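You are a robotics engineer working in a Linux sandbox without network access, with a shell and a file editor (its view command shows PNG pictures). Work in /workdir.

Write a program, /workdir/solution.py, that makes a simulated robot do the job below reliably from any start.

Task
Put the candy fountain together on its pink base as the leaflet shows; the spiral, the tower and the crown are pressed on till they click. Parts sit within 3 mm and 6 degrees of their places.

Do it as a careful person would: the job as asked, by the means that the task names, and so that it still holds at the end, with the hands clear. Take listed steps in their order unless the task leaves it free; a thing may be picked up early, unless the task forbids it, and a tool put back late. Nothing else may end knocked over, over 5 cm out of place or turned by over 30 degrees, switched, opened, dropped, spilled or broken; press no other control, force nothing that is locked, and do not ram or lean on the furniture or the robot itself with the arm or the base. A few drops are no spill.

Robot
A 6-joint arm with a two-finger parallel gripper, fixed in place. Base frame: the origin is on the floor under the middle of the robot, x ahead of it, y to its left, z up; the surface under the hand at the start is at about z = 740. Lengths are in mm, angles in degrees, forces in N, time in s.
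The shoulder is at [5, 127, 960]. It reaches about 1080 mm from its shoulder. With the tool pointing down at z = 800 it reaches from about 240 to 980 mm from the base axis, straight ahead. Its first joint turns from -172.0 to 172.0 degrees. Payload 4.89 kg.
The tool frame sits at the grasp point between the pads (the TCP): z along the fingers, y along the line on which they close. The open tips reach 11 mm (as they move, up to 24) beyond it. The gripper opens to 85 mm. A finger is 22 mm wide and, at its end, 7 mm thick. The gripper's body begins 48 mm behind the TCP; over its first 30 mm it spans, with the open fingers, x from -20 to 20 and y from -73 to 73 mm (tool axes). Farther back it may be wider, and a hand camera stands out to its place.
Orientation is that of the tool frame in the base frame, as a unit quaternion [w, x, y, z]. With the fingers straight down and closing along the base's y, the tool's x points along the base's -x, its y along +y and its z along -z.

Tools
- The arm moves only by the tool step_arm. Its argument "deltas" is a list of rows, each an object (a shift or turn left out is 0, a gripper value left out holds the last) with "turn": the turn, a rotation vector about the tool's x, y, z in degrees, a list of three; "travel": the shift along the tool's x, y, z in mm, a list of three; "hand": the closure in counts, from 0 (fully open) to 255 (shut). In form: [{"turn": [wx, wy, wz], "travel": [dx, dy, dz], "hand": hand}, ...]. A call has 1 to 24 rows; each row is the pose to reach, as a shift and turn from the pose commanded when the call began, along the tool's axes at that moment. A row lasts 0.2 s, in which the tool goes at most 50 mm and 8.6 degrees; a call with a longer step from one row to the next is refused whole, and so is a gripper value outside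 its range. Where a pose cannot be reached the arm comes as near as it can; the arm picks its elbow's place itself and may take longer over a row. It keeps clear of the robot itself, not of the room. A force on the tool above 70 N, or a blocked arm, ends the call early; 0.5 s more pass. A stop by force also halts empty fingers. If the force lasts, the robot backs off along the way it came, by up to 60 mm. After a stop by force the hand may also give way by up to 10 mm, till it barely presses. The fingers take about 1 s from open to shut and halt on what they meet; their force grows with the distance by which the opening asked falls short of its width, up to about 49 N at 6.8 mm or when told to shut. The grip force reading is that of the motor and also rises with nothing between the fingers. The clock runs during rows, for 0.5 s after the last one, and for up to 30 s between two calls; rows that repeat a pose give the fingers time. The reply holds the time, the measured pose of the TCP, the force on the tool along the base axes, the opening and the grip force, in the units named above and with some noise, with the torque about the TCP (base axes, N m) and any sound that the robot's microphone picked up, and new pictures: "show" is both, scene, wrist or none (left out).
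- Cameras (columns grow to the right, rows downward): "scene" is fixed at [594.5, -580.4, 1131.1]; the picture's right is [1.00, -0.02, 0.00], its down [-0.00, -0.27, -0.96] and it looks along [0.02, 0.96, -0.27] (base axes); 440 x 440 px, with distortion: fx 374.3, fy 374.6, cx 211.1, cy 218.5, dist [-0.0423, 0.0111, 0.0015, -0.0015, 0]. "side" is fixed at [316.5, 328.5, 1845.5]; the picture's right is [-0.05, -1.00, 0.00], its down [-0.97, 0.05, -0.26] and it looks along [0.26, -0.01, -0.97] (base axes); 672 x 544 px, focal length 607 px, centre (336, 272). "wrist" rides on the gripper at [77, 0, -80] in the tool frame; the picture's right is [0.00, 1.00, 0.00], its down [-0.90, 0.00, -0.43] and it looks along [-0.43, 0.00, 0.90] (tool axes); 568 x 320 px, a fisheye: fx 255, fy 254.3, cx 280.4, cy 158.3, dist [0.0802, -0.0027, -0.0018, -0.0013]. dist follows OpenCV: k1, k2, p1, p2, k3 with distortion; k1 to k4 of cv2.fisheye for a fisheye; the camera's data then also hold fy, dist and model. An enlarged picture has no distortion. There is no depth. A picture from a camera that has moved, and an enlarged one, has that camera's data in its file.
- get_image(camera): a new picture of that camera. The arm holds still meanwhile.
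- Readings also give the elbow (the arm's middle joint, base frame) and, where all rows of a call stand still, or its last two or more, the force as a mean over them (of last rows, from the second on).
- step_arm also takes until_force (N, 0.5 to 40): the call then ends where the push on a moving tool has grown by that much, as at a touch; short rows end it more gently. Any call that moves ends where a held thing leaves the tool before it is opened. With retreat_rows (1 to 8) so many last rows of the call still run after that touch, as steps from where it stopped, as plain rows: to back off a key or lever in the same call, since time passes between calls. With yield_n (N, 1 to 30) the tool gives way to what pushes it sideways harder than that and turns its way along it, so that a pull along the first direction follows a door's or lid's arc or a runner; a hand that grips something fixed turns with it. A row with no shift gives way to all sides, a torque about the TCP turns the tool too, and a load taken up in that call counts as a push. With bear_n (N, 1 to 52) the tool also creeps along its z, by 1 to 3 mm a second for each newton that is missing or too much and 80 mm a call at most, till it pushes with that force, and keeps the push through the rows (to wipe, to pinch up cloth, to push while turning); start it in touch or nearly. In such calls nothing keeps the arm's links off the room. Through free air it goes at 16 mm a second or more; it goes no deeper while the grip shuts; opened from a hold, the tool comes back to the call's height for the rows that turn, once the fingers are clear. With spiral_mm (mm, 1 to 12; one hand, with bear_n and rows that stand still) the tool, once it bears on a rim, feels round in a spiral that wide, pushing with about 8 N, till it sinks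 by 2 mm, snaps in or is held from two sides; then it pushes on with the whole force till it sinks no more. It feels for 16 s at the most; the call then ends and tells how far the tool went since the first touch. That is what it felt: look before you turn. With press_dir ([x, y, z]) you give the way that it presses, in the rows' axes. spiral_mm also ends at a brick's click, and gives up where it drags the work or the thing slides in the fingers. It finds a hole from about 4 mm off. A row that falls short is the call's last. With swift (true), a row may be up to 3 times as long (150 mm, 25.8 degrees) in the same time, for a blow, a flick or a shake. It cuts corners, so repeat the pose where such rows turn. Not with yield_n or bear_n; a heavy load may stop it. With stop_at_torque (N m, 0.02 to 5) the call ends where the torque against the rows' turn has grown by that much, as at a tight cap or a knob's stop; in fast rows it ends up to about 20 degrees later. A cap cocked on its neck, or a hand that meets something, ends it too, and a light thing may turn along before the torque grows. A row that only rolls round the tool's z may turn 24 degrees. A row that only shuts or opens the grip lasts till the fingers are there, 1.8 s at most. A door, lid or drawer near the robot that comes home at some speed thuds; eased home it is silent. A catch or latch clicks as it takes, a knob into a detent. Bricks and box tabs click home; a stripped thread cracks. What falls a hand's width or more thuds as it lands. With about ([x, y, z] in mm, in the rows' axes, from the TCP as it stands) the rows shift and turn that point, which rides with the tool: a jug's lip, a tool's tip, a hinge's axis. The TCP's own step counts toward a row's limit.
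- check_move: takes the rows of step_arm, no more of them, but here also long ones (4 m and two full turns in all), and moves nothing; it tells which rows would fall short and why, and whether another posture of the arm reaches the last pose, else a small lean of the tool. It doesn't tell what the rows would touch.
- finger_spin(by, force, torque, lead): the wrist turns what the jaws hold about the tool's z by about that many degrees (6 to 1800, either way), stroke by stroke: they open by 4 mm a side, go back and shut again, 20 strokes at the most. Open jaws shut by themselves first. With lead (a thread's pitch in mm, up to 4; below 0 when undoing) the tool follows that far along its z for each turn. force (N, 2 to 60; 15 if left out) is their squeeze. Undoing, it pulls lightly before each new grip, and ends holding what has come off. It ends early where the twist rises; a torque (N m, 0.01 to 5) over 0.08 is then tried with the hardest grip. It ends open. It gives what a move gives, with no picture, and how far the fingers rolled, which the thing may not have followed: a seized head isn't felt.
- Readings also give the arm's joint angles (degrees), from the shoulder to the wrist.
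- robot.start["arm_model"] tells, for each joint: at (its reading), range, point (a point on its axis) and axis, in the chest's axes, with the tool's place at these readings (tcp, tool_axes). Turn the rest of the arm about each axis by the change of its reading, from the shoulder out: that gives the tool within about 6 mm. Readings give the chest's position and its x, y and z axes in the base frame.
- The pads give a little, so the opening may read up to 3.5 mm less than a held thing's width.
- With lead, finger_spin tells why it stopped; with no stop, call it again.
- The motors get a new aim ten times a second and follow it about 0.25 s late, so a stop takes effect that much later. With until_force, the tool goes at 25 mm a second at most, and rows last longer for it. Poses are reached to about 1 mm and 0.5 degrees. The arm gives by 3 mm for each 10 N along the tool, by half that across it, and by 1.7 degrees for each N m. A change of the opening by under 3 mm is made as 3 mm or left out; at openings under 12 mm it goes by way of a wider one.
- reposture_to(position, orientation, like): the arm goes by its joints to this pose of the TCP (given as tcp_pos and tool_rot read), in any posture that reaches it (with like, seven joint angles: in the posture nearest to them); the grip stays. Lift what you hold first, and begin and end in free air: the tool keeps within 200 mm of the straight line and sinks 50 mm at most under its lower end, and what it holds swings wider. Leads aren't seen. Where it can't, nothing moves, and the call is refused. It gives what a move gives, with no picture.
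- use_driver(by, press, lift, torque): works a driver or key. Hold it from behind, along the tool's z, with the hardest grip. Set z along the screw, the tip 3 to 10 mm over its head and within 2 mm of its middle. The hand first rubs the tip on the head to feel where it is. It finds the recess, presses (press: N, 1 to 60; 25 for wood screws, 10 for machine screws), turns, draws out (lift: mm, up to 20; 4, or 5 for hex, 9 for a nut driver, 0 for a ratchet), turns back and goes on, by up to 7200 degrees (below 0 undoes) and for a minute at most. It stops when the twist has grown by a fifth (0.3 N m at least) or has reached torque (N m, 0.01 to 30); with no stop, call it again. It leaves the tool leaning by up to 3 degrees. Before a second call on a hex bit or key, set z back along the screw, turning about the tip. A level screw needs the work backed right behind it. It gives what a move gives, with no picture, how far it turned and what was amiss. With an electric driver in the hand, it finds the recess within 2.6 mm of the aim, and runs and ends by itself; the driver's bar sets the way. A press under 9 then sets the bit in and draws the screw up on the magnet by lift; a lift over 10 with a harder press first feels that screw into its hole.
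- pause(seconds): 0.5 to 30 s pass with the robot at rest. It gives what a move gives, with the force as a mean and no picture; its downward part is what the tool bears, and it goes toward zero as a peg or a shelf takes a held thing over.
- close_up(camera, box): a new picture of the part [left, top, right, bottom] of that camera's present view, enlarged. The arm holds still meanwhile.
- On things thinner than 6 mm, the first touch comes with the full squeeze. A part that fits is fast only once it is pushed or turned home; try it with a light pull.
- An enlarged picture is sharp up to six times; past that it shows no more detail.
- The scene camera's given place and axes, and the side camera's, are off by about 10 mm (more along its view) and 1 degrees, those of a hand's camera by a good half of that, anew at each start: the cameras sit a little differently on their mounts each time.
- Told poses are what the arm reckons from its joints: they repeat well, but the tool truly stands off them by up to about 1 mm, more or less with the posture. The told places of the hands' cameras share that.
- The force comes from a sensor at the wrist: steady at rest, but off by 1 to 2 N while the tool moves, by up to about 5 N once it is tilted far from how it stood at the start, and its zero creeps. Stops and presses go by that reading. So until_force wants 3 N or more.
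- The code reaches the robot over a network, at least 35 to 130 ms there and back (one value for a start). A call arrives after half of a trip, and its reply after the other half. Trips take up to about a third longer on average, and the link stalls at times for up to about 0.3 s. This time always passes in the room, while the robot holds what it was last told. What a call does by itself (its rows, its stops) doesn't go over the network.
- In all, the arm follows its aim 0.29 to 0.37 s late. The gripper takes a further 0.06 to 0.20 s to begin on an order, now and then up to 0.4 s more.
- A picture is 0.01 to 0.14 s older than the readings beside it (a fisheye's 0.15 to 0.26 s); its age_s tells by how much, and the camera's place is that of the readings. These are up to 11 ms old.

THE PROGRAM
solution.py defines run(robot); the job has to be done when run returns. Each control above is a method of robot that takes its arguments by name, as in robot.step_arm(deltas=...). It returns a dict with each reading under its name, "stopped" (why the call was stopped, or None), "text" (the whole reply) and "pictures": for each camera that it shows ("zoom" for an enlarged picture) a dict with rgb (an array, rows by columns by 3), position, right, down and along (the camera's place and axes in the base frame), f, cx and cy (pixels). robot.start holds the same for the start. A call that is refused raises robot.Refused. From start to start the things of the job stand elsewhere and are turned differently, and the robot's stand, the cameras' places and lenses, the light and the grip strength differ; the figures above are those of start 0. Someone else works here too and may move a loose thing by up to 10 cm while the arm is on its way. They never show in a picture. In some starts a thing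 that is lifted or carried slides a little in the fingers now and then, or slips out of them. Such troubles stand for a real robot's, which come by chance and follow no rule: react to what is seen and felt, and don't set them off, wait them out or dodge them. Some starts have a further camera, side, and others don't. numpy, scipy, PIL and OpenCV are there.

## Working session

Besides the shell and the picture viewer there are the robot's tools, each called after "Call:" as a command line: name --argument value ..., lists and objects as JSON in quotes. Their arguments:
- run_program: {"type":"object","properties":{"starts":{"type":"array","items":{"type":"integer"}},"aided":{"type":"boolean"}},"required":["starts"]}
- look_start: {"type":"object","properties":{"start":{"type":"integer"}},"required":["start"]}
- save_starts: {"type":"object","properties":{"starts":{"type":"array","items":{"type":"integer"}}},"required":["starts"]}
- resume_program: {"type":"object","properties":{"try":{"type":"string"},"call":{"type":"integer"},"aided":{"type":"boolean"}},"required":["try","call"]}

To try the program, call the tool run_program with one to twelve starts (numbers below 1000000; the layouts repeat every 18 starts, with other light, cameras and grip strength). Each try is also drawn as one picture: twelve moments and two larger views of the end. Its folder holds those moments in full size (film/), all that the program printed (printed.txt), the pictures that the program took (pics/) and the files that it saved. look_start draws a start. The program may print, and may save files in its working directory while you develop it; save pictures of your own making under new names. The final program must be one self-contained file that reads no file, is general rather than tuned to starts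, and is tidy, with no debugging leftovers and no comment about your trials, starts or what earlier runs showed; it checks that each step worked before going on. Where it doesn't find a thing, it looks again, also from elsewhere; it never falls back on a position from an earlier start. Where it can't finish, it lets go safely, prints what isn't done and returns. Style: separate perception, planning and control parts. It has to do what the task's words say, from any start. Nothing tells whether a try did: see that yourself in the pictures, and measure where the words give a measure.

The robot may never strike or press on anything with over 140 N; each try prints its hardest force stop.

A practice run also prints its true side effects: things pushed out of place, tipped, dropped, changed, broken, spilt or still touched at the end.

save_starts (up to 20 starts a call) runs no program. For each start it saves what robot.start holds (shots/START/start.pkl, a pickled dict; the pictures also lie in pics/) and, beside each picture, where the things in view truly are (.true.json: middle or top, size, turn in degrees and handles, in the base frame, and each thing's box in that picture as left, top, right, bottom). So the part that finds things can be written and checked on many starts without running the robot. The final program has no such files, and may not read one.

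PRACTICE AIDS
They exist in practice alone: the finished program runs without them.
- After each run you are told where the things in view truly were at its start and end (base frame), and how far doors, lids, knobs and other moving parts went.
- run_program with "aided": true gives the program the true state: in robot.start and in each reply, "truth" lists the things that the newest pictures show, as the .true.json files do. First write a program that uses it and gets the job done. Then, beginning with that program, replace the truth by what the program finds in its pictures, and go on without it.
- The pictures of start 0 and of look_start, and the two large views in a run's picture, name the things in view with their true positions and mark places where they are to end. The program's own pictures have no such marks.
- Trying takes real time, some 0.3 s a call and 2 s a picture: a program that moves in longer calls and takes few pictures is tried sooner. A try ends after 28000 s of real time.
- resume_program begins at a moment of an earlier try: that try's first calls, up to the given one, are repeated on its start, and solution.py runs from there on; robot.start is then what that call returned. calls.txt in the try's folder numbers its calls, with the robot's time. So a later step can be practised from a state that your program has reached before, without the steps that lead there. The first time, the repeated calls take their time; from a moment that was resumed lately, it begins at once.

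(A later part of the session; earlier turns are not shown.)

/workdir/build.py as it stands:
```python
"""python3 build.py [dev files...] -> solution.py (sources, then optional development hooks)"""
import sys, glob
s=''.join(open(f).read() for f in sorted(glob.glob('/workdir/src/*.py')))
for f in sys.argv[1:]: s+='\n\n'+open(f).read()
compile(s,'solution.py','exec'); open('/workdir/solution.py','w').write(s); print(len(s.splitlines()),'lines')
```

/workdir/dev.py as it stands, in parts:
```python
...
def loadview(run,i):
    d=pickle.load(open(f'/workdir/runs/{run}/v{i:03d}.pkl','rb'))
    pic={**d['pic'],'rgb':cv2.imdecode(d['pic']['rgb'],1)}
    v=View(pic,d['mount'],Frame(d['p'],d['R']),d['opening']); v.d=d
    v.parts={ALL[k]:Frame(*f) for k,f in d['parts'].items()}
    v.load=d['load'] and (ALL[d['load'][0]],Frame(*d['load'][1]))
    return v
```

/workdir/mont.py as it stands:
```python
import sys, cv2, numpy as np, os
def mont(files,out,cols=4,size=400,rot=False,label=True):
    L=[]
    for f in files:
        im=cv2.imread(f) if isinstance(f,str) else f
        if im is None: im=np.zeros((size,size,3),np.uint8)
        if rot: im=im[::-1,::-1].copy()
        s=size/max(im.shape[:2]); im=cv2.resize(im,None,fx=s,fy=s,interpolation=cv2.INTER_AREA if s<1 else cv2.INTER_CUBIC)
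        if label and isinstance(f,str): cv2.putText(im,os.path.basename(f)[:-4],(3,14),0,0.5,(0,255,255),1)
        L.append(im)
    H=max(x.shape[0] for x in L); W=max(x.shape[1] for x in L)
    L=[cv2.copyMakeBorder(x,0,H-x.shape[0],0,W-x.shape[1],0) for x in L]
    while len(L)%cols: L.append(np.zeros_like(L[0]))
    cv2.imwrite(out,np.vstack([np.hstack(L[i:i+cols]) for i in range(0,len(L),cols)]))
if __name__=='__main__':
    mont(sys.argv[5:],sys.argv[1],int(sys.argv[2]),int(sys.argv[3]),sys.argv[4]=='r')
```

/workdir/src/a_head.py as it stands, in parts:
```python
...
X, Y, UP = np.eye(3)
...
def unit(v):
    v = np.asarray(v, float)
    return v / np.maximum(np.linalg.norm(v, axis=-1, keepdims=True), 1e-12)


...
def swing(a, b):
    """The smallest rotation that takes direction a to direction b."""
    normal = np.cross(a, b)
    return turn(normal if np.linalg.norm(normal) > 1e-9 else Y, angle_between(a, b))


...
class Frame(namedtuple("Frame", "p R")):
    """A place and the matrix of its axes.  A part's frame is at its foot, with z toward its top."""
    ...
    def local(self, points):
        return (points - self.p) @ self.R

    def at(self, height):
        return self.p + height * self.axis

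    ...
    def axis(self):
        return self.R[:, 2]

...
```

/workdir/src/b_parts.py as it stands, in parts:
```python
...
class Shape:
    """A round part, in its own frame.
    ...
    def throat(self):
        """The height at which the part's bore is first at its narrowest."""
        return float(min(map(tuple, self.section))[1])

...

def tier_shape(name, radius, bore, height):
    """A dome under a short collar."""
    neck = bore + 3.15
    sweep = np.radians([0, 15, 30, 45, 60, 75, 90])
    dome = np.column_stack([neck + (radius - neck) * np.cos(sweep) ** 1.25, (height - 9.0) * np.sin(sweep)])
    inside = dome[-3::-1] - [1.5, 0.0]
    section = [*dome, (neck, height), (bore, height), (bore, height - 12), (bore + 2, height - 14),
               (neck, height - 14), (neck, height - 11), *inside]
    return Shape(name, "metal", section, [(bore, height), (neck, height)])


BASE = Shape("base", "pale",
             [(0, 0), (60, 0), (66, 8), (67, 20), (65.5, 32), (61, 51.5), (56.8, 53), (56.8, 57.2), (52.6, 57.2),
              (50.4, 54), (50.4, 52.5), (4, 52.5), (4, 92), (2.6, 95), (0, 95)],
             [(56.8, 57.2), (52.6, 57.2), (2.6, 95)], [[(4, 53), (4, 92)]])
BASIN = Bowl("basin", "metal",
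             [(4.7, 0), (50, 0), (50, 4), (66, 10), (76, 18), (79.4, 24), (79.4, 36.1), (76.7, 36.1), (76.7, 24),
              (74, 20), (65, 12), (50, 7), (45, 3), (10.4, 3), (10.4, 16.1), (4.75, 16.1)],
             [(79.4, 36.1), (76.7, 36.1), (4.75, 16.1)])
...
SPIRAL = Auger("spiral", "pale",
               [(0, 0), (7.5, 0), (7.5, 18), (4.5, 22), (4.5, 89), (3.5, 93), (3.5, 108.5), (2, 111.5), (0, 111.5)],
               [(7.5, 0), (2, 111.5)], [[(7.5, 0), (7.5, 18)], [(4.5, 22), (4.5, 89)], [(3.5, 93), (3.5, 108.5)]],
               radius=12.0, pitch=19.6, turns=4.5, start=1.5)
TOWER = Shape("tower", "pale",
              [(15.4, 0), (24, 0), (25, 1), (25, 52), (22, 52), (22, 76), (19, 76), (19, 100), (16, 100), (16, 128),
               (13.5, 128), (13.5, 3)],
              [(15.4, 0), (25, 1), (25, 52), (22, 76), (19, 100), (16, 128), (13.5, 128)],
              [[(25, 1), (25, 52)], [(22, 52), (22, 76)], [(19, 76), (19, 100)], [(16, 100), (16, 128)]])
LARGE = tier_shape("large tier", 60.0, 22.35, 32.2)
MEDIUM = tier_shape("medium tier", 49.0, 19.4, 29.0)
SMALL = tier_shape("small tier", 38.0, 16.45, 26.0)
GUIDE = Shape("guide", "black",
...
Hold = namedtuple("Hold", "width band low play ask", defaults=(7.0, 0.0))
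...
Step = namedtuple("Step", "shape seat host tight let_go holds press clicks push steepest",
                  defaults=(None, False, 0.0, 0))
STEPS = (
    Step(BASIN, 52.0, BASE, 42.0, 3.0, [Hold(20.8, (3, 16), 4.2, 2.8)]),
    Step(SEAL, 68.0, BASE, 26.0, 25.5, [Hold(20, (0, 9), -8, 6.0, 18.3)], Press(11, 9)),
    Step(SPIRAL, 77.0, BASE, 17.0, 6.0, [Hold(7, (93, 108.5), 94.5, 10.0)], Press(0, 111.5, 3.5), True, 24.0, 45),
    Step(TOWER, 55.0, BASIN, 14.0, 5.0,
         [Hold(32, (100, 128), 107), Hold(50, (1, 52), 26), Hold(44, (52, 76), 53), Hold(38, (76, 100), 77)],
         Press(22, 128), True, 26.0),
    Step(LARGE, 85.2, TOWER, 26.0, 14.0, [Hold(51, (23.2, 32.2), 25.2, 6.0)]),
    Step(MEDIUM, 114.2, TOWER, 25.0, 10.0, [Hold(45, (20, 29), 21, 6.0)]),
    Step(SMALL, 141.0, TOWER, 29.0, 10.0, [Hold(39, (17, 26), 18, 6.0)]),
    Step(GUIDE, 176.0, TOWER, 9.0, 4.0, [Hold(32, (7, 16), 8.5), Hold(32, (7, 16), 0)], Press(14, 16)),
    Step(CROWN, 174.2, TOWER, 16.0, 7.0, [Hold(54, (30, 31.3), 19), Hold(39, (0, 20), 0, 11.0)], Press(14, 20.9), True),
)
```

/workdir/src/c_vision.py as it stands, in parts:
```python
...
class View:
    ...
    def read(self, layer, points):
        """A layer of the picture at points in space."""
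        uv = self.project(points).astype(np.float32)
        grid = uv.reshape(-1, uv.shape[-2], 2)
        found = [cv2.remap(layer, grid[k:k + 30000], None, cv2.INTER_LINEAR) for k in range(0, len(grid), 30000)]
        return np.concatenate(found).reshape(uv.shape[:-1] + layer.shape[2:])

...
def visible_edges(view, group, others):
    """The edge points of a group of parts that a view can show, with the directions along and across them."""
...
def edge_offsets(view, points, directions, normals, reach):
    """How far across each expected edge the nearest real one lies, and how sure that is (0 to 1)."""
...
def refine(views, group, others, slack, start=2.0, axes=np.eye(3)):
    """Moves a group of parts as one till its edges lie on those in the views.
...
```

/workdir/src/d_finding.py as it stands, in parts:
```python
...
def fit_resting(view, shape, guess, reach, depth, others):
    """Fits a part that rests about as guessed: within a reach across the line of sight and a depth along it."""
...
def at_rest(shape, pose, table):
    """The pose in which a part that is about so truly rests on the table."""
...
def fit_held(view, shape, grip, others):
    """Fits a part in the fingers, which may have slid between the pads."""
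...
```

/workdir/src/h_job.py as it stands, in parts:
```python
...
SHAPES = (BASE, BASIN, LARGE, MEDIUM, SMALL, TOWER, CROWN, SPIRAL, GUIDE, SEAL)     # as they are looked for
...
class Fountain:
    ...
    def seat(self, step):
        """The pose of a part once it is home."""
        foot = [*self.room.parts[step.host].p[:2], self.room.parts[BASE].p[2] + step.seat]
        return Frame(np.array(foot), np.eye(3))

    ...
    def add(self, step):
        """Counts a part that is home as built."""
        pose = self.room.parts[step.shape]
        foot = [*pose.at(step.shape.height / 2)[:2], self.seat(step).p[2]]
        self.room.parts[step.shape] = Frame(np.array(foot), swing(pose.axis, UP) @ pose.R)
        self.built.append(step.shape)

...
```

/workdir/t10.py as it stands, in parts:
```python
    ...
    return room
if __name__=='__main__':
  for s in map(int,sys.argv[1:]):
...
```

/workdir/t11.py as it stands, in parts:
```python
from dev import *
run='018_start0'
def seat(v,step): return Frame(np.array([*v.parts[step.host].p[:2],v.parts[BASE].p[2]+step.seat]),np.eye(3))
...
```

View /workdir/view/a.png

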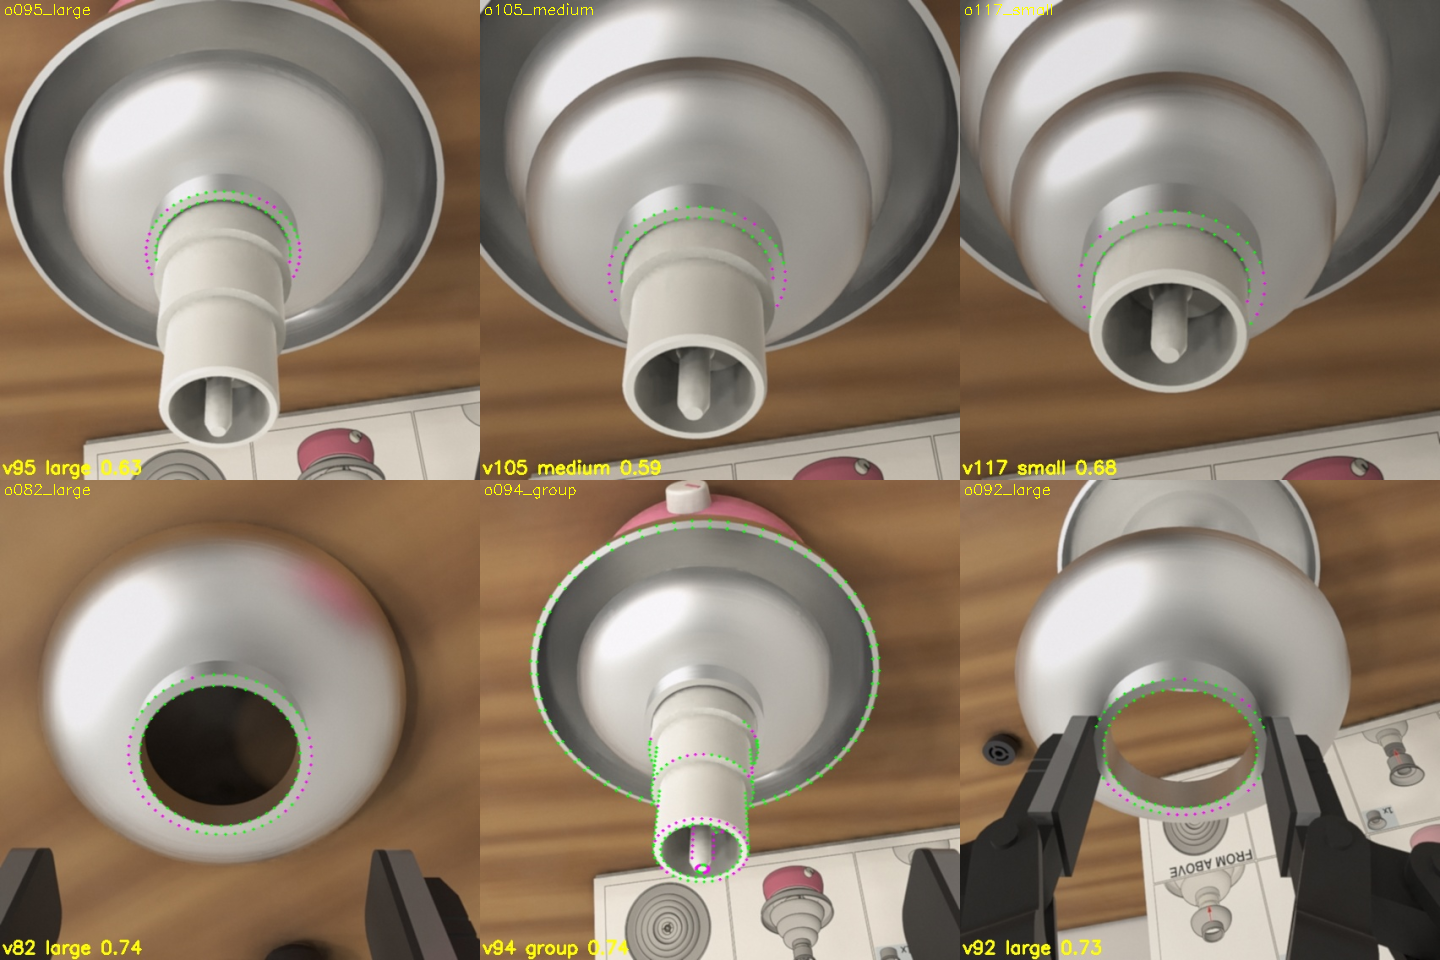

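```bash
cd /workdir && cat > t12.py <<'EOF'
from dev import *
import copy
run='018_start0'
S={s.shape:s for s in STEPS}
def pose_in(v,sh,kind):
    oth={k:p for k,p in v.parts.items() if k is not sh}
    if kind=='t':
        g=at_rest(sh,v.parts[sh],740.4); gr,m,c=refine([v],{sh:fit_resting(v,sh,g,4,0,oth).pose},oth,np.array([3,3,.6,.05,.05,.01]),1.0); return gr[sh],oth
    if kind=='h': return fit_held(v,sh,v.load[1],oth).pose,oth
    st=Frame(np.array([*v.parts[BASIN].p[:2],v.parts[BASE].p[2]+S[sh].seat]),np.eye(3))
    gr,m,c=refine([v],{sh:st},oth,np.array([2,2,.01,.01,.01,.01]),2.0); return gr[sh],oth
def ring(sh,items,r,h,reach=1.5):
    A=[];b=[];W=[];info=[]
    for v,pose,oth in items:
        s2=copy.copy(sh); s2.rings=np.array([[r,h]]); s2.flanks=np.zeros((0,2,2))
        P,D,N=visible_edges(v,{s2:pose},oth)
        if len(P)<5: continue
        o,w=edge_offsets(v,P,D,N,reach); L=pose.local(P); out=unit(L*[1,1,0])@pose.R.T
        A.append(np.column_stack([(N*out).sum(1),N@pose.axis])); b.append(o); W.append(w); info.append((len(P),round(w.mean(),2)))
    A,b,W=map(np.concatenate,(A,b,W)); x=np.zeros(2)
    for _ in range(10):
        w=W/(1+((b-A@x)/0.4)**2); x=np.linalg.solve((A.T*w)@A+0.3*np.eye(2),(A.T*w)@b)
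    print(sh.name,'ring',(r,h),'->',np.array([r,h])+x,'rms %.2f'%np.sqrt(np.average((b-A@x)**2,weights=w)),info)
if __name__=='__main__':
  for sh,vs in ((LARGE,[(81,'t'),(82,'t'),(90,'t'),(83,'h'),(92,'h'),(95,'s'),(105,'s')]),(MEDIUM,[(96,'t'),(97,'t'),(101,'t'),(102,'h'),(105,'s'),(117,'s')]),(SMALL,[(106,'t'),(107,'t'),(109,'t'),(110,'h'),(117,'s'),(127,'s')])):
    items=[]
    for i,k in vs:
        v=loadview(run,i); items.append((v,*pose_in(v,sh,k)))
    H=sh.height; bore,neck=sh.rings[:,0]
    for r,h in ((sh.radius,0.0),(sh.radius,1.0),(neck+0.05,H-9+0.05),(bore-0.05,H-12),(bore,H),(neck,H)): ring(sh,items,round(r,2),round(h,2))
EOF
python3 t12.py 2>&1 | sed 's/np.float[0-9]*//g'
```

```text
large tier ring ((60.0), 0.0) -> [59.06  0.47] rms 0.23 [(37, (0.53)), (31, (0.57)), (37, (0.42)), (27, (0.93)), (27, (0.93)), (35, (0.66)), (23, (0.5))]
large tier ring ((60.0), 1.0) -> [59.09  0.7 ] rms 0.24 [(39, (0.56)), (35, (0.59)), (39, (0.44)), (29, (0.93)), (29, (0.93)), (37, (0.65)), (27, (0.53))]
large tier ring ((25.55), (23.25)) -> [25.5  21.79] rms 0.09 [(25, (0.74)), (23, (0.64)), (25, (0.64)), (23, (0.79)), (23, (0.8)), (27, (0.63))]
large tier ring ((22.3), (20.2)) -> [22.57 20.97] rms 0.17 [(26, (0.99)), (26, (0.99)), (26, (0.98)), (26, (0.83)), (26, (0.8))]
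large tier ring ((22.35), (32.2)) -> [22.38 32.18] rms 0.05 [(49, (0.99)), (49, (0.99)), (49, (0.99)), (49, (0.94)), (49, (0.94)), (26, (0.94))]
large tier ring ((25.5), (32.2)) -> [25.47 32.21] rms 0.07 [(56, (0.52)), (56, (0.52)), (56, (0.66)), (45, (0.56)), (42, (0.52)), (35, (0.48))]
medium tier ring ((49.0), 0.0) -> [48.23  0.24] rms 0.22 [(37, (0.51)), (33, (0.55)), (33, (0.53)), (29, (0.88)), (35, (0.94)), (23, (0.88))]
medium tier ring ((49.0), 1.0) -> [48.28  0.54] rms 0.23 [(41, (0.51)), (35, (0.56)), (35, (0.54)), (31, (0.9)), (39, (0.91)), (25, (0.86))]
medium tier ring ((22.6), (20.05)) -> [22.55 18.63] rms 0.11 [(23, (0.67)), (21, (0.62)), (21, (0.62)), (20, (0.81)), (23, (0.62))]
medium tier ring ((19.35), (17.0)) -> [19.56 17.88] rms 0.11 [(21, (0.99)), (23, (0.99)), (23, (0.99)), (21, (0.85))]
medium tier ring ((19.4), (29.0)) -> [19.42 28.96] rms 0.04 [(42, (0.99)), (42, (0.99)), (42, (0.99)), (42, (0.95)), (22, (0.78))]
medium tier ring ((22.55), (29.0)) -> [22.54 29.08] rms 0.11 [(49, (0.56)), (49, (0.55)), (49, (0.56)), (39, (0.72)), (32, (0.53))]
small tier ring ((38.0), 0.0) -> [37.28  0.13] rms 0.17 [(37, (0.59)), (35, (0.59)), (35, (0.66)), (31, (0.87)), (35, (0.94)), (5, (0.92))]
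small tier ring ((38.0), 1.0) -> [37.3   0.32] rms 0.14 [(41, (0.63)), (37, (0.62)), (37, (0.7)), (33, (0.9)), (39, (0.92)), (6, (0.93))]
small tier ring ((19.65), (17.05)) -> [19.56 15.57] rms 0.10 [(21, (0.71)), (19, (0.58)), (19, (0.61)), (17, (0.82)), (21, (0.63)), (21, (0.6))]
small tier ring ((16.4), (14.0)) -> [16.6 14.9] rms 0.10 [(17, (0.99)), (19, (0.99)), (19, (0.99)), (17, (0.78))]
small tier ring ((16.45), (26.0)) -> [16.47 25.97] rms 0.05 [(36, (0.99)), (36, (0.99)), (36, (0.99)), (36, (0.94)), (20, (0.86)), (20, (0.92))]
small tier ring ((19.6), (26.0)) -> [19.57 26.04] rms 0.07 [(43, (0.69)), (43, (0.76)), (43, (0.74)), (34, (0.8)), (29, (0.57)), (28, (0.49))]
```

```bash
cd /workdir && python3 - <<'EOF'
p='/workdir/src/b_parts.py'; s=open(p).read()
i=s.index("def tier_shape"); j=s.index("BASE = Shape")
s=s[:i]+'''def tier_shape(name, radius, bore, height):
    """A dome under a short collar."""
    neck, shoulder = bore + 3.12, height - 10.4
    sweep = np.radians([0, 15, 30, 45, 60, 75, 90])
    dome = np.column_stack([neck + (radius - neck) * np.cos(sweep) ** 1.25, 0.3 + (shoulder - 0.3) * np.sin(sweep)])
    sleeve = [(neck, height), (bore, height), (bore + 0.15, height - 11.15)]
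    section = [*dome, *sleeve, (bore + 2, height - 14), (neck, height - 14), (neck, height - 12), *dome[-3::-1] - [1.5, 0]]
    return Shape(name, "metal", section, [dome[0], dome[-1], *sleeve])


'''+s[j:]
s=s.replace('60.0, 22.35, 32.2','59.1, 22.38, 32.2').replace('49.0, 19.4, 29.0','48.25, 19.42, 29.0').replace('38.0, 16.45, 26.0','37.3, 16.46, 26.0')
s=s.replace("Hold(51, (23.2, 32.2), 25.2, 6.0)","Hold(51, (21.8, 32.2), 23.8, 6.0)").replace("Hold(45, (20, 29), 21, 6.0)","Hold(45, (18.6, 29), 20, 6.0)").replace("Hold(39, (17, 26), 18, 6.0)","Hold(39, (15.6, 26), 17, 6.0)")
s=s.replace('''        """The height at which the part's bore is first at its narrowest."""
        return float(min(map(tuple, self.section))[1])''','''        """The height at which the part's bore is first at its narrowest."""
        return float(self.section[self.section[:, 0] < self.section[:, 0].min() + 0.3, 1].min())''')
open(p,'w').write(s)
EOF
cat > t13.py <<'EOF'
from t12 import *
print([s.throat for s in SHAPES])
items=[]
for i in (80,84,86,88,93,94,95,103,104,105,111,116,117,121,123):
    v=loadview(run,i); P=dict(v.parts)
    if v.load: P[v.load[0]]=v.tool@v.load[1]
    out=''
    b=refine([v],{BASIN:P[BASIN]},{k:p for k,p in P.items() if k is not BASIN},np.array([3,3,1,.01,.01,.01]),3.0)
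    bp=b[0][BASIN]; oth={k:p for k,p in P.items() if k is not TOWER}
    t=refine([v],{TOWER:Frame(bp.p+3*UP,np.eye(3))},oth,np.array([3,3,.01,.01,.01,.01]),2.5)
    t2=refine([v],t[0],oth,np.array([3,3,2,1,1,.01]),1.5)
    sg=unit((bp.p-v.eye)*[1,1,0])
    print(i,'basin',bp.p,'%.2f %d'%b[1:],'tower-basin',t[0][TOWER].p-bp.p,'%.2f %d'%t[1:],'free top',t2[0][TOWER].at(128)-bp.at(131),'tilt %.2f m %.2f'%(t2[0][TOWER].tilt,t2[1]),'sight',sg[:2])
    if i in (80,95,105,117): items.append((v,t2[0][TOWER],oth))
for i in (75,76):
    v=loadview(run,i); oth={k:p for k,p in v.parts.items() if k is not TOWER}
    items.append((v,fit_resting(v,TOWER,at_rest(TOWER,v.parts[TOWER],740.4),6,0,oth).pose,oth))
for r,h in TOWER.rings[1:].tolist()+[(22.1,54),(19.1,78),(16.1,102),(22,74),(19,98),(25,50)]: ring(TOWER,items,r,h)
EOF
python3 t13.py | sed 's/np.float[0-9]*//g'; python3 t11.py
```

```text
[0.0, 0.0, 21.050000000000004, 17.85, 14.85, 3.0, 19.0, 0.0, 0.0, 1.2]
80 basin [586.09 385.11 792.51] 0.94 116 tower-basin [ 0.05 -0.03  3.  ] 0.64 278 free top [ 0.47  0.29 -1.08] tilt 0.13 m 0.70 sight [0.82 0.57]
84 basin [586.68 384.86 792.49] 0.98 77 tower-basin [-0.63  1.15  3.  ] 0.58 12 free top [-0.72  0.95 -0.01] tilt 0.06 m 0.61 sight [0.93 0.37]
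86 basin [586.89 385.14 792.41] 0.96 99 tower-basin [-0.1  -0.12  3.  ] 0.67 87 free top [ 0.59  0.18 -0.6 ] tilt 0.94 m 0.79 sight [0.94 0.35]
88 basin [587.07 385.   792.32] 0.97 82 tower-basin [-0.04 -0.12  3.  ] 0.72 78 free top [ 0.41  0.13 -0.33] tilt 0.45 m 0.75 sight [0.93 0.38]
93 basin [586.47 385.06 790.54] 0.43 69 tower-basin [0. 0. 3.] 0.00 4 free top [-0.    0.01  0.  ] tilt 0.00 m 0.00 sight [0.9  0.43]
94 basin [585.5  383.08 792.56] 0.97 130 tower-basin [-0.27 -0.24  3.  ] 0.65 146 free top [ 0.4   0.24 -0.68] tilt 0.53 m 0.68 sight [0.82 0.57]
95 basin [585.51 383.06 792.58] 0.96 121 tower-basin [-0.28 -0.24  3.  ] 0.66 146 free top [ 0.32  0.21 -0.67] tilt 0.32 m 0.69 sight [0.82 0.57]
103 basin [585.55 383.09 792.48] 0.99 84 tower-basin [0. 0. 3.] 0.00 7 free top [0.   0.01 0.  ] tilt 0.00 m 0.00 sight [0.88 0.47]
104 basin [585.36 383.04 792.61] 0.97 130 tower-basin [-0.4  -0.33  3.  ] 0.62 124 free top [ 0.73  0.42 -1.23] tilt 0.66 m 0.70 sight [0.83 0.56]
105 basin [585.32 383.04 792.75] 0.96 54 tower-basin [-0.42 -0.36  3.  ] 0.66 124 free top [ 0.49  0.28 -1.15] tilt 0.09 m 0.72 sight [0.83 0.56]
111 basin [585.85 382.96 792.33] 0.99 99 tower-basin [0. 0. 3.] 0.00 2 free top [0.01 0.01 0.  ] tilt 0.00 m 0.00 sight [0.93 0.37]
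116 basin [586.44 383.69 792.61] 0.98 120 tower-basin [-0.49 -0.34  3.  ] 0.51 94 free top [ 1.42  0.82 -2.24] tilt 0.90 m 0.71 sight [0.83 0.56]
117 basin [586.51 383.69 792.41] 0.95 26 tower-basin [-0.53 -0.38  3.  ] 0.69 79 free top [ 0.67  0.41 -1.4 ] tilt 0.57 m 0.73 sight [0.83 0.56]
121 basin [586.65 383.49 792.4 ] 0.98 130 tower-basin [0.23 0.02 3.  ] 0.65 70 free top [ 0.54  0.19 -0.92] tilt 0.42 m 0.69 sight [0.92 0.38]
123 basin [586.66 383.61 792.49] 0.99 116 tower-basin [0.48 0.02 3.  ] 0.64 54 free top [ 0.9   0.13 -0.83] tilt 0.50 m 0.66 sight [0.93 0.37]
tower ring (25.0, 1.0) -> [24.99  1.21] rms 0.10 [(25, (0.94)), (25, (0.98)), (23, (0.98))]
tower ring (25.0, 52.0) -> [25.04 50.43] rms 0.15 [(33, (0.71)), (33, (0.71)), (31, (0.76))]
tower ring (22.0, 76.0) -> [22.02 76.26] rms 0.13 [(31, (0.69)), (13, (0.77)), (29, (0.66)), (29, (0.69))]
tower ring (19.0, 100.0) -> [ 19.03 100.24] rms 0.14 [(27, (0.7)), (27, (0.7)), (27, (0.67)), (27, (0.67)), (25, (0.69))]
tower ring (16.0, 128.0) -> [ 16.07 127.42] rms 0.17 [(35, (0.88)), (35, (0.74)), (35, (0.9)), (35, (0.9)), (35, (0.84)), (35, (0.87))]
tower ring (13.5, 128.0) -> [ 13.41 128.3 ] rms 0.08 [(29, (0.98)), (29, (0.98)), (29, (0.98)), (29, (0.98)), (29, (0.96)), (29, (0.96))]
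tower ring (22.1, 54) -> [22.27 52.94] rms 0.22 [(23, (0.53)), (23, (0.63)), (21, (0.71))]
tower ring (19.1, 78) -> [19.15 77.75] rms 0.22 [(21, (0.6)), (21, (0.62)), (21, (0.63)), (19, (0.67))]
tower ring (16.1, 102) -> [ 16.15 101.56] rms 0.23 [(17, (0.58)), (17, (0.54)), (17, (0.61)), (17, (0.58)), (17, (0.65))]
tower ring (22, 74) -> [21.83 75.61] rms 0.19 [(23, (0.6)), (21, (0.54)), (19, (0.54))]
tower ring (19, 98) -> [ 18.96 100.08] rms 0.19 [(19, (0.6)), (19, (0.6)), (19, (0.59)), (19, (0.54)), (17, (0.52))]
tower ring (25, 50) -> [25.05 50.22] rms 0.17 [(25, (0.6)), (25, (0.61)), (23, (0.67))]
45 basin m 0.89 n 160 along 0.28 across -0.38 z -0.00 tilt 0.0 0.3s
51 seal m 0.93 n 62 along 0.31 across -0.15 z 24.13 tilt 0.8 0.3s
53 seal m 0.92 n 53 along 0.42 across -0.10 z -0.00 tilt 0.1 0.3s
59 spiral m 0.67 n 168 along 0.36 across 0.12 z 0.00 tilt 0.3 0.6s
61 spiral m 0.67 n 169 along 0.22 across 0.09 z 0.00 tilt 0.2 0.5s
80 tower m 0.66 n 278 along -0.14 across -0.09 z -0.00 tilt 0.5 0.5s
95 large tier m 0.62 n 125 along -1.70 across 0.02 z 0.00 tilt 0.3 0.4s
105 medium tier m 0.70 n 114 along -0.64 across -0.19 z -0.00 tilt 0.2 0.4s
117 small tier m 0.75 n 106 along -0.60 across 0.20 z -0.00 tilt 0.1 0.4s
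127 guide m 0.87 n 106 along -1.18 across -0.35 z -0.00 tilt 0.4 0.3s
133 crown m 0.83 n 178 along 0.29 across -0.05 z 0.00 tilt 0.2 0.4s
135 crown m 0.84 n 178 along -0.85 across 0.03 z -0.00 tilt 0.2 0.4s
absent
35 basin m 0.20 n 119 along -1.15 across 4.53 z 17.28 tilt 5.5
44 seal m 0.38 n 56 along -4.70 across -0.81 z -0.49 tilt 8.6
45 seal m 0.37 n 56 along -4.66 across -0.77 z -0.50 tilt 8.9
52 spiral m 0.19 n 169 along -0.97 across -1.39 z 0.00 tilt 1.5
60 tower m 0.08 n 278 along -1.14 across -0.32 z 0.00 tilt 0.3
79 large tier m 0.28 n 116 along -0.08 across -3.58 z 108.49 tilt 15.9
80 large tier m 0.17 n 124 along -1.08 across 0.05 z -0.00 tilt 1.2
94 medium tier m 0.28 n 122 along 2.93 across 1.98 z 72.82 tilt 17.6
95 medium tier m 0.32 n 63 along -1.46 across 1.06 z -0.77 tilt 15.7
104 small tier m 0.34 n 110 along 4.93 across 0.57 z 48.44 tilt 17.3
105 small tier m 0.17 n 103 along -1.35 across 0.37 z -0.00 tilt 0.2
116 guide m 0.25 n 106 along -4.36 across -1.41 z 0.23 tilt 7.1
117 guide m 0.26 n 106 along 1.60 across -0.51 z 0.00 tilt 0.4
126 crown m 0.23 n 165 along -0.60 across -3.57 z 0.73 tilt 17.8
127 crown m 0.18 n 125 along 1.32 across 0.38 z 0.00 tilt 0.5
uncovered by look_over 873 of 31173
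```

```bash
cd /workdir && cat > t13.py <<'EOF'
from t12 import *
def conc(i,sh,h):
    v=loadview(run,i); P=dict(v.parts)
    if v.load: P[v.load[0]]=v.tool@v.load[1]
    b=refine([v],{BASIN:P[BASIN]},{k:p for k,p in P.items() if k is not BASIN},np.array([3,3,.2,.01,.01,.01]),3.0)
    bp=b[0][BASIN]; oth={k:p for k,p in P.items() if k is not sh}
    return v,Frame(bp.p+h*UP,P[sh].R if sh is SPIRAL else np.eye(3)),oth
items=[conc(i,TOWER,3) for i in (80,86,88,94,95,104,116,121,123)]
for i in (75,76):
    v=loadview(run,i); oth={k:p for k,p in v.parts.items() if k is not TOWER}
    g=fit_resting(v,TOWER,at_rest(TOWER,v.parts[TOWER],740.4),6,0,oth).pose
    items.append((v,refine([v],{TOWER:Frame(g.p*[1,1,0]+740.4*UP,np.eye(3))},oth,np.array([3,3,.01,.01,.01,.01]),1.0)[0][TOWER],oth))
for r,h in [(25,1),(25,50),(22.05,53),(22,75.5),(19.05,77.5),(19,99.5),(16.05,101.5),(16,127),(13.5,128)]: ring(TOWER,items,r,h,1.0)
items=[conc(i,SPIRAL,25) for i in (60,61,78,80,95,105,117)]
for r,h in [(2,111.5),(3.5,108.5),(7.5,0)]: ring(SPIRAL,items,r,h,1.0)
EOF
python3 t13.py | sed 's/np.float[0-9]*//g' | cut -c1-220
```

```text
tower ring (25, 1) -> [24.91  1.48] rms 0.10 [(25, (0.94)), (25, (0.98)), (23, (0.98))]
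tower ring (25, 50) -> [24.98 50.16] rms 0.14 [(25, (0.59)), (25, (0.6)), (23, (0.66))]
tower ring (22.05, 53) -> [22.18 52.5 ] rms 0.21 [(23, (0.52)), (23, (0.62)), (21, (0.7))]
tower ring (22, 75.5) -> [21.97 75.93] rms 0.13 [(31, (0.68)), (5, (0.95)), (14, (0.75)), (13, (0.75)), (29, (0.67)), (29, (0.69))]
tower ring (19.05, 77.5) -> [19.12 77.31] rms 0.23 [(19, (0.58)), (19, (0.54)), (19, (0.54)), (19, (0.61)), (19, (0.68))]
tower ring (19, 99.5) -> [19.   99.84] rms 0.13 [(27, (0.67)), (22, (0.72)), (19, (0.67)), (27, (0.71)), (27, (0.7)), (27, (0.65)), (27, (0.67)), (25, (0.66))]
tower ring (16.05, 101.5) -> [ 16.14 101.19] rms 0.25 [(17, (0.53)), (17, (0.67)), (17, (0.51)), (17, (0.47)), (17, (0.48)), (17, (0.53)), (17, (0.58)), (17, (0.65))]
tower ring (16, 127) -> [ 16.06 126.87] rms 0.18 [(17, (0.71)), (9, (0.8)), (9, (0.56)), (17, (0.71)), (17, (0.69)), (17, (0.7)), (17, (0.67)), (15, (0.75)), (15, (0.74)), (17, (0.6)), (15, (0.65))]
tower ring (13.5, 128) -> [ 13.35 127.79] rms 0.06 [(29, (0.98)), (18, (0.96)), (19, (0.98)), (29, (0.98)), (29, (0.98)), (29, (0.98)), (29, (0.98)), (19, (0.97)), (13, (0.97)), (29, (0.96)), (29, (0.96))]
spiral ring (2, 111.5) -> [  2.06 112.13] rms 0.34 [(121, (0.72)), (121, (0.74)), (50, (0.66)), (28, (0.8)), (26, (0.74)), (29, (0.75)), (31, (0.8))]
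spiral ring (3.5, 108.5) -> [  3.58 109.05] rms 0.36 [(114, (0.71)), (114, (0.72)), (50, (0.66)), (21, (0.72)), (17, (0.65)), (22, (0.69)), (24, (0.73))]
spiral ring (7.5, 0) -> [7.63 0.67] rms 0.36 [(108, (0.75)), (108, (0.76)), (50, (0.66)), (5, (0.86)), (7, (0.92))]
```

```bash
cd /workdir && python3 - <<'EOF'
p='/workdir/src/b_parts.py'; s=open(p).read()
i=s.index("TOWER = Shape"); j=s.index("LARGE = tier")
s=s[:i]+'''TOWER = Shape("tower", "pale",
              [(15.4, 0), (24, 0), (25, 1.4), (25, 50.2), (22, 52.5), (22, 75.9), (19, 77.5), (19, 99.8), (16, 101.5),
               (16, 126.9), (15.2, 127.8), (13.4, 127.8), (13.4, 3)],
              [(15.4, 0), (25, 1.4), (25, 50.2), (22, 75.9), (19, 99.8), (16, 126.9), (13.4, 127.8)],
              [[(25, 2), (25, 50)], [(22, 53), (22, 75)], [(19, 78), (19, 99)], [(16, 102), (16, 126)]])
'''+s[j:]
s=s.replace("Step(LARGE, 85.2, TOWER","Step(LARGE, 84.6, BASIN").replace(", TOWER, 25.0",", BASIN, 25.0").replace(", TOWER, 29.0",", BASIN, 29.0").replace("176.0, TOWER","175.6, BASIN").replace("174.2, TOWER","174.0, BASIN")
s=s.replace("Hold(32, (100, 128), 107), Hold(50, (1, 52), 26), Hold(44, (52, 76), 53), Hold(38, (76, 100), 77)","Hold(32, (102, 127), 107), Hold(50, (1, 50), 26), Hold(44, (52, 76), 53), Hold(38, (77, 100), 78)")
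open(p,'w').write(s)
p='/workdir/src/h_job.py'; s=open(p).read()
s=s.replace('''        """Counts a part that is home as built."""
        pose = self.room.parts[step.shape]
        foot = [*pose.at(step.shape.height / 2)[:2], self.seat(step).p[2]]
        self.room.parts[step.shape] = Frame(np.array(foot), swing(pose.axis, UP) @ pose.R)
''','''        """Counts a part that is home as built.  Only the basin has play enough to sit off its host's axis."""
        pose = self.room.parts[step.shape]
        foot = pose.p if step.shape is BASIN else self.seat(step).p
        self.room.parts[step.shape] = Frame(foot, swing(pose.axis, UP) @ pose.R)
''')
open(p,'w').write(s)
EOF
python3 build.py x_hook.py; cat t10.py | head -40
```

```text
1848 lines
from dev import *
import sys
N={'fountain base':BASE,'fountain basin':BASIN,'spindle seal':SEAL,'spiral feeder':SPIRAL,'fountain tower':TOWER,'large tier':LARGE,'medium tier':MEDIUM,'small tier':SMALL,'spiral guide':GUIDE,'fountain crown':CROWN}
def room_of(s):
    T={}
    for f in glob.glob(f'shots/{s}/pics/*.true.json'):
        for t in json.load(open(f))['things']: T[t['name']]=t
    room=Room()
    for k,sh in N.items():
        t=T[k]; c=np.r_[t['centre'][:2],740]
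        room.parts[sh]=Frame(c,turn(UP,t['yaw']))@ways_to_rest(sh,True)[0]
    room.parts[PEG]=Frame(room.parts[SPIRAL].p-12*UP,np.eye(3))
    return room
if __name__=='__main__':
  for s in map(int,sys.argv[1:]):
    room=room_of(s); b=room.parts[BASE].p
    places=lattice(around(1000,30),around(1000,30),[740]); places=places[np.linalg.norm(places-b,axis=1)<400]
    cam=Frame(np.array([77,0,-80.]),np.array([[0,1,0],[-.903,0,-.43],[-.43,0,.903]]).T)
    for step in STEPS:
        t=time.time(); pose=room.parts[step.shape]; g=plan_grasp(room,step,pose); t1=time.time()-t
        if not g: print(s,step.shape.name,'NO GRASP'); continue
        t=time.time(); v=viewpoint(room,cam,pose.at(10),250,65,0,85); r=route(room,v,approach_to(g.tool),g.hold.width+14); t2=time.time()-t
        msg=''
        n=regrasps_left(step,g.hold,g.pitch)
        load=Load(step.shape,g.tool.inverse@room.parts.pop(step.shape))
        if n:
            t=time.time(); goal=plan_set_down(room,places,step,g.tool.shifted(50*UP),g.hold.width,load)
            r2=route(room,g.tool.shifted(50*UP),goal.shifted(25*UP),g.hold.width,load)
            msg=f'set down {(goal@load.grip).p} tilt {(goal@load.grip).tilt:.0f} ang {posture_for(goal).angles} {len(r2)} {time.time()-t:.1f}s'
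        if n or t1+t2>1: print(s,step.shape.name,g.hold.width,g.pitch,posture_for(g.tool).angles,f'{t1:.1f} {t2:.1f} {len(r)}',msg)
```

Call:
run_program --starts '[121,122]' --aided true

```text
start 121: the program ran to its end; ended at 704 s after 286 calls; force stops 0; side effects: none; picture: runs/020_start121/film.png
truly, at the start (base frame, mm): fountain base middle [397.0, -468.0, 787.0], turned 135.0 degrees; fountain basin middle [578.0, -356.0, 758.0], turned -146.0 degrees; spindle seal middle [471.0, -538.0, 744.0], turned 24.0 degrees; large tier middle [346.0, -630.0, 756.0], turned -132.0 degrees; medium tier middle [195.0, -512.0, 754.0], turned -9.0 degrees; small tier middle [166.0, -723.0, 753.0], turned -69.0 degrees; spiral guide middle [302.0, -340.0, 748.0], turned 68.0 degrees; spiral feeder middle [463.0, -223.0, 808.0], turned -161.0 degrees; fountain tower middle [872.0, -370.0, 765.0], turned -149.0 degrees; fountain crown middle [274.0, -761.0, 756.0], turned -63.0 degrees; drying peg middle [463.0, -223.0, 753.0], turned -161.0 degrees
truly, at the end (base frame, mm): 
Seal: it slipped out of the fingers.
Seal: the fountain isn't where it was.
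Seal: something is in its way on the table.
Seal: something is in its way on the table.
Seal: something is in its way on the table.
Seal: something is in its way on the table.
Seal: something is in its way on the table.
Seal: something is in its way on the table.
Seal: something is in its way on the table.
Seal: something is in its way on the table.
Seal: something is in its way on the table.
Seal: something is in its way on the table.
Seal: something is in its way on the table.
Seal: something is in its way on the table.
Not done, and not on the fountain: seal, spiral, tower, large tier, medium tier, small tier, guide, crown

start 122: the program ran to its end; ended at 199 s after 109 calls; force stops 0; side effects: none; picture: runs/020_start122/film.png
truly, at the start (base frame, mm): fountain base middle [791.0, -169.0, 787.0], turned 0.0 degrees; fountain basin middle [1072.0, 217.0, 758.0], turned 169.0 degrees; spindle seal middle [778.0, 0.0, 744.0], turned -173.0 degrees; large tier middle [954.0, -206.0, 756.0], turned -114.0 degrees; medium tier middle [743.0, -418.0, 754.0], turned -21.0 degrees; small tier middle [864.0, -382.0, 753.0], turned -94.0 degrees; spiral guide middle [682.0, -210.0, 748.0], turned -39.0 degrees; spiral feeder middle [831.0, 272.0, 808.0], turned -83.0 degrees; fountain tower middle [867.0, -1.0, 765.0], turned 111.0 degrees; fountain crown middle [964.0, -434.0, 756.0], turned 144.0 degrees
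truly, at the end (base frame, mm): fountain base middle [791.0, -169.0, 787.0], turned 0.0 degrees; fountain basin middle [1072.0, 217.0, 758.0], turned 169.0 degrees; spindle seal middle [778.0, 0.0, 744.0], turned -173.0 degrees; large tier middle [954.0, -206.0, 756.0], turned -114.0 degrees; medium tier middle [743.0, -418.0, 754.0], turned -21.0 degrees; small tier middle [864.0, -382.0, 753.0], turned -94.0 degrees; spiral guide middle [682.0, -210.0, 748.0], turned -39.0 degrees; spiral feeder middle [831.0, 272.0, 808.0], turned -83.0 degrees; fountain tower middle [867.0, -1.0, 765.0], turned 111.0 degrees; fountain crown middle [964.0, -434.0, 756.0], turned 144.0 degrees
Survey: a place can't be looked at from anywhere.
Survey: a place can't be looked at from anywhere.
Survey: a place can't be looked at from anywhere.
Not done, and not on the fountain: basin, seal, spiral, tower, large tier, medium tier, small tier, guide, crown
```

```bash
cd /workdir; cut -c1-200 runs/020_start121/log.txt | grep -v "spot" | head -110; tail -1 runs/020_start121/log.txt
```

```text
[  7    12s] look_over
[ 13    25s] scan [ 338.6 -233.6  740. ]
[ 15    29s] scan [ 299.4 -358.1  740. ]
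[ 18    33s]   v9 fit_resting guide m=0.86 n=104 [ 296.7 -348.3  740.5] tilt 0.2  err [-5.3 -8.3  0.5] tt 0
[ 18    33s] scan [ 488.4 -232.8  740. ]
[ 21    38s]   v11 fit_resting spiral m=0.62 n=142 [ 460.5 -232.9  756.9] tilt 0.6  err [-2.9 -9.4  4.7] tt 0
[ 21    38s] scan [476. -96. 740.]
[ 23    42s] scan [ 185.9 -519.8  740. ]
[ 25    50s] scan [612.4 -13.2 740. ]
[ 27    57s] scan [ 451.7 -394.4  740. ]
[ 30    64s]   v16 fit_resting base m=0.92 n=123 [ 389.5 -479.2  742.6] tilt 0.3  err [ -7.5 -10.9   3.1] tt 0
[ 30    64s] scan [ 659.  -196.2  740. ]
[ 32    70s] scan [ 593.3 -385.1  740. ]
[ 35    74s]   v19 fit_resting basin m=0.95 n=168 [ 574.8 -365.8  741.9] tilt 0.3  err [-3.2 -9.7  1.9] tt 0
[ 35    74s] scan [ 336.8 -639.2  740. ]
[ 38    80s]   v21 fit_resting large tier m=0.71 n=191 [ 338.1 -636.9  742. ] tilt 0.3  err [-7.9 -6.8  2.1] tt 0
[ 38    80s] scan [ 156. -733.  740.]
[ 41    85s]   v23 fit_resting crown m=0.76 n=132 [ 264.3 -766.3  741.6] tilt 0.2  err [-9.6 -5.3  1.3] tt 0
[ 41    85s] scan [ 770.8 -372.   740. ]
[ 44    94s] scan [ 291.5 -861.4  740. ]
[ 47   104s] scan [ 904.4 -380.   740. ]
[ 50   112s] scan [ 872.1 -400.4  740. ]
[ 52   117s] scan [ 966.7 -355.   740. ]
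[ 54   122s] scan [ 439.1 -961.4  740. ]
[ 57   133s] scan [ 574.1 -650.   740. ]
[ 59   139s] scan [ 645.4 -588.1  740. ]
[ 61   144s] scan [ 501.9 -714.1  740. ]
[ 63   150s] scan [ 718.5 -524.8  740. ]
[ 65   156s] scan [ 453.2 -768.1  740. ]
[ 67   163s] scan [ 775.  -503.4  740. ]
[ 69   170s] scan [ 668.9 -688.6  740. ]
[ 71   175s] scan [ 586.7 -762.5  740. ]
[ 73   181s] searched ['base', 'basin', 'large tier'] missing ['medium tier', 'small tier', 'tower', 'seal']
[ 73   181s] locate base
[ 75   189s]   v38 fit_resting base m=0.78 n=198 [ 388.2 -479.5  742.1] tilt 0.3  err [ -8.8 -11.2   2.6] tt 0
[ 92   218s]   calibrate [0.23, 0.29, -0.32] [ 8.  -2.9  0.4] [ 394.1 -470.8  740.1] [0.2, 0.22, 0.09, 0.13, 0.18, 0.2, 0.16, 0.14]
[ 92   218s]   v9 fit_resting guide m=0.86 n=104 [ 302.4 -339.8  739.3] tilt 0.2  err [ 0.4  0.2 -0.7] tt 0
[ 92   218s]   v11 fit_resting spiral m=0.61 n=144 [ 461.9 -223.   754.6] tilt 0.3  err [-1.2  0.2  2.4] tt 0
[ 92   218s]   v19 fit_resting basin m=0.95 n=168 [ 577.4 -356.2  739.8] tilt 0.1  err [-0.6 -0.1 -0.1] tt 0
[ 92   218s]   v21 fit_resting large tier m=0.71 n=191 [ 345.4 -629.8  739.9] tilt 0.1  err [-0.6  0.3  0. ] tt 0
[ 92   218s]   v23 fit_resting crown m=0.84 n=132 [ 273.6 -760.9  739.4] tilt 0.1  err [-0.4  0.1 -0.9] tt 0
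[ 92   218s] look_over
[ 99   235s] scan [ 193.9 -512.   740. ]
[101   238s] scan [ 473.1 -541.1  740. ]
[104   245s]   v52 fit_resting seal m=0.95 n=65 [ 470.3 -538.3  739.9] tilt 0.1  err [-0.7 -0.3  0.4] tt 0
[104   245s] scan [ 166.4 -727.8  740. ]
[106   252s] scan [ 894.7 -370.3  740. ]
[109   262s] scan [ 857.5 -386.2  740. ]
[111   269s] scan [ 954.4 -341.9  740. ]
[113   275s] scan [ 630.8 -594.   740. ]
[115   283s] scan [ 551.9 -667.4  740. ]
[117   291s] scan [ 703.9 -532.4  740. ]
[119   298s] scan [ 481.  -729.7  740. ]
[121   306s] scan [ 761.6 -489.9  740. ]
[123   315s] scan [ 652.2 -694.5  740. ]
[125   322s] scan [ 739.5 -626.1  740. ]
[127   330s] scan [ 568.3 -779.1  740. ]
[129   339s] scan [  527.4 -1004.1   740. ]
[131   348s] scan [ 488.7 -812.7  740. ]
[133   355s] scan [ -52.3 -931.8  740. ]
[135   365s] scan [ 817.7 -570.2  740. ]
[138   377s] scan [ 881.3 -547.2  740. ]
[140   384s] scan [ 670.1 -794.9  740. ]
[142   392s] scan [ 760.1 -721.1  740. ]
[144   399s] scan [-125.9 -995.3  740. ]
[147   414s] scan [   -9.6 -1003.6   740. ]
[149   420s] scan [ 589.8 -876.1  740. ]
[151   429s] scan [ 842.5 -661.9  740. ]
[153   438s] searched ['medium tier', 'small tier', 'tower'] missing ['medium tier', 'small tier', 'tower']
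[153   438s] do basin
[153   438s] locate basin
[155   447s]   v76 fit_resting basin m=0.94 n=157 [ 577.3 -356.3  740. ] tilt 0.1  err [-0.6 -0.3  0.1] tt 0
[156   447s] take basin
[156   447s]   grasp (20.8, 0, array([ 577.4, -356.3,  768.5]), array([-46.8,   0.1,  90.1,   9.2])) 0.1s
[159   452s]   v78 fit_resting basin m=0.96 n=126 [ 577.6 -356.3  739.8] tilt 0.1  err [-0.4 -0.3 -0.2] tt 0
[161   458s]    arm 255 [ 578.3 -357.   768.3] F [0.1 0.8 0.8] o 20.6 
[162   460s] put_on basin
[163   462s]   route 7 nodes 0.0s min ease/gap/low [54.8 12.2 83.9] to [ 394.5 -471.7  875.6]
[165   464s]   v79 fit_held basin m=0.91 n=88 [ 393.8 -470.9  847.8] tilt 0.2 slid [-0.1 -0.2  0.1] 0.1deg err [-0.2  0.1 -0.2] tt 0
[166   464s]   v80 group m=0.00 n=0 shift [-4. -4.  0.]
[166   464s]   goal [ 394.6 -471.6  820.7] tilt 0.18
[167   470s]    arm {'until_force': 8.0} [ 395.  -472.2  830.4] F [ 0.3  0.5 -1.1] o 20.6 
[168   472s]    arm {'until_force': 8.0} [ 394.6 -471.2  820.2] F [-0.7  1.5  4.3] o 20.6 
[171   477s] inspect basin
[174   480s]   v81 group m=0.64 n=46 shift [-0.1  0.1 -0.1]
[175   480s]   v82 fit_on_axis basin m=0.87 n=160 [ 393.9 -470.1  792. ] tilt 0.2 off along -0.53 across 0.24 z -0.00 err [-0.1 -0.2  0. ] tt 0
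[175   480s] do seal
[175   480s] locate seal
[177   484s]   v83 fit_resting seal m=0.89 n=57 [ 470.5 -538.5  740. ] tilt 0.2  err [-0.5 -0.5  0.5] tt 0
[177   484s] take seal
[177   484s]   grasp (20, 15, array([ 472.3, -540. ,  767.9]), array([-62. ,  13.7,  95.5, -21.3])) 0.7s
[180   488s]   v84 fit_resting seal m=0.92 n=63 [ 470.5 -538.4  740. ] tilt 0.0  err [-0.5 -0.4  0.5] tt 0
[182   494s]    arm 200 [ 472.9 -539.3  767.9] F [0.7 0.  0.9] o 19.2 
[183   496s] set_down seal
[185   500s]   v85 fit_held seal m=0.86 n=49 [ 519.9 -530.3  764. ] tilt 0.1 slid [-0.3 -0.   1.1] 0.2deg err [-0.1  0.7 -1.5] tt 0
[188   507s] locate seal
[191   512s]   v86 fit_resting seal m=0.93 n=65 [ 519.4 -530.6  740. ] tilt 0.0  err [-0.6  0.4  0.5] tt 0
[191   512s] take seal
[191   512s]   grasp (20, 0, array([ 519.4, -530.6,  765.9]), array([-60.1,   0. ,  90. , -35.4])) 0.1s
[194   517s]   v87 fit_resting seal m=0.93 n=65 [ 519.6 -530.8  740. ] tilt 0.0  err [-0.4  0.2  0.5] tt 0
[196   523s]    arm 200 [ 519.6 -530.6  766.3] F [0.1 0.7 0.2] o 19.2 stopped in row 1: the held thing left the tool; the commanded pose is now the measured one
[196   523s] !! SETBACK in take it slipped out of the fingers
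[196   523s] recover seal
[196   523s] locate seal
[198   528s]    arm 0 [ 508.4 -517.3  865.7] F [0.  0.2 0.2] o 85.0 heard: thud
[199   528s]   v88 fit_resting seal m=0.05 n=65 [ 522.4 -529.4  740.3] tilt 0.0  err [  4.4 -22.4   0.8] tt 180
[199   528s] scan [ 519.6 -530.8  744.5]
[202   530s]   v90 fit_resting seal m=0.93 n=65 [ 518.2 -506.6  739.9] tilt 0.1  err [0.2 0.4 0.4] tt 180
[202   530s] take seal
[202   530s]   grasp (20, 0, array([ 518.2, -506.6,  765.9]), array([-59.2,  -0.1,  90. , -39.2])) 0.2s
[286   704s] real time 1081 cpu 223 views 110
```

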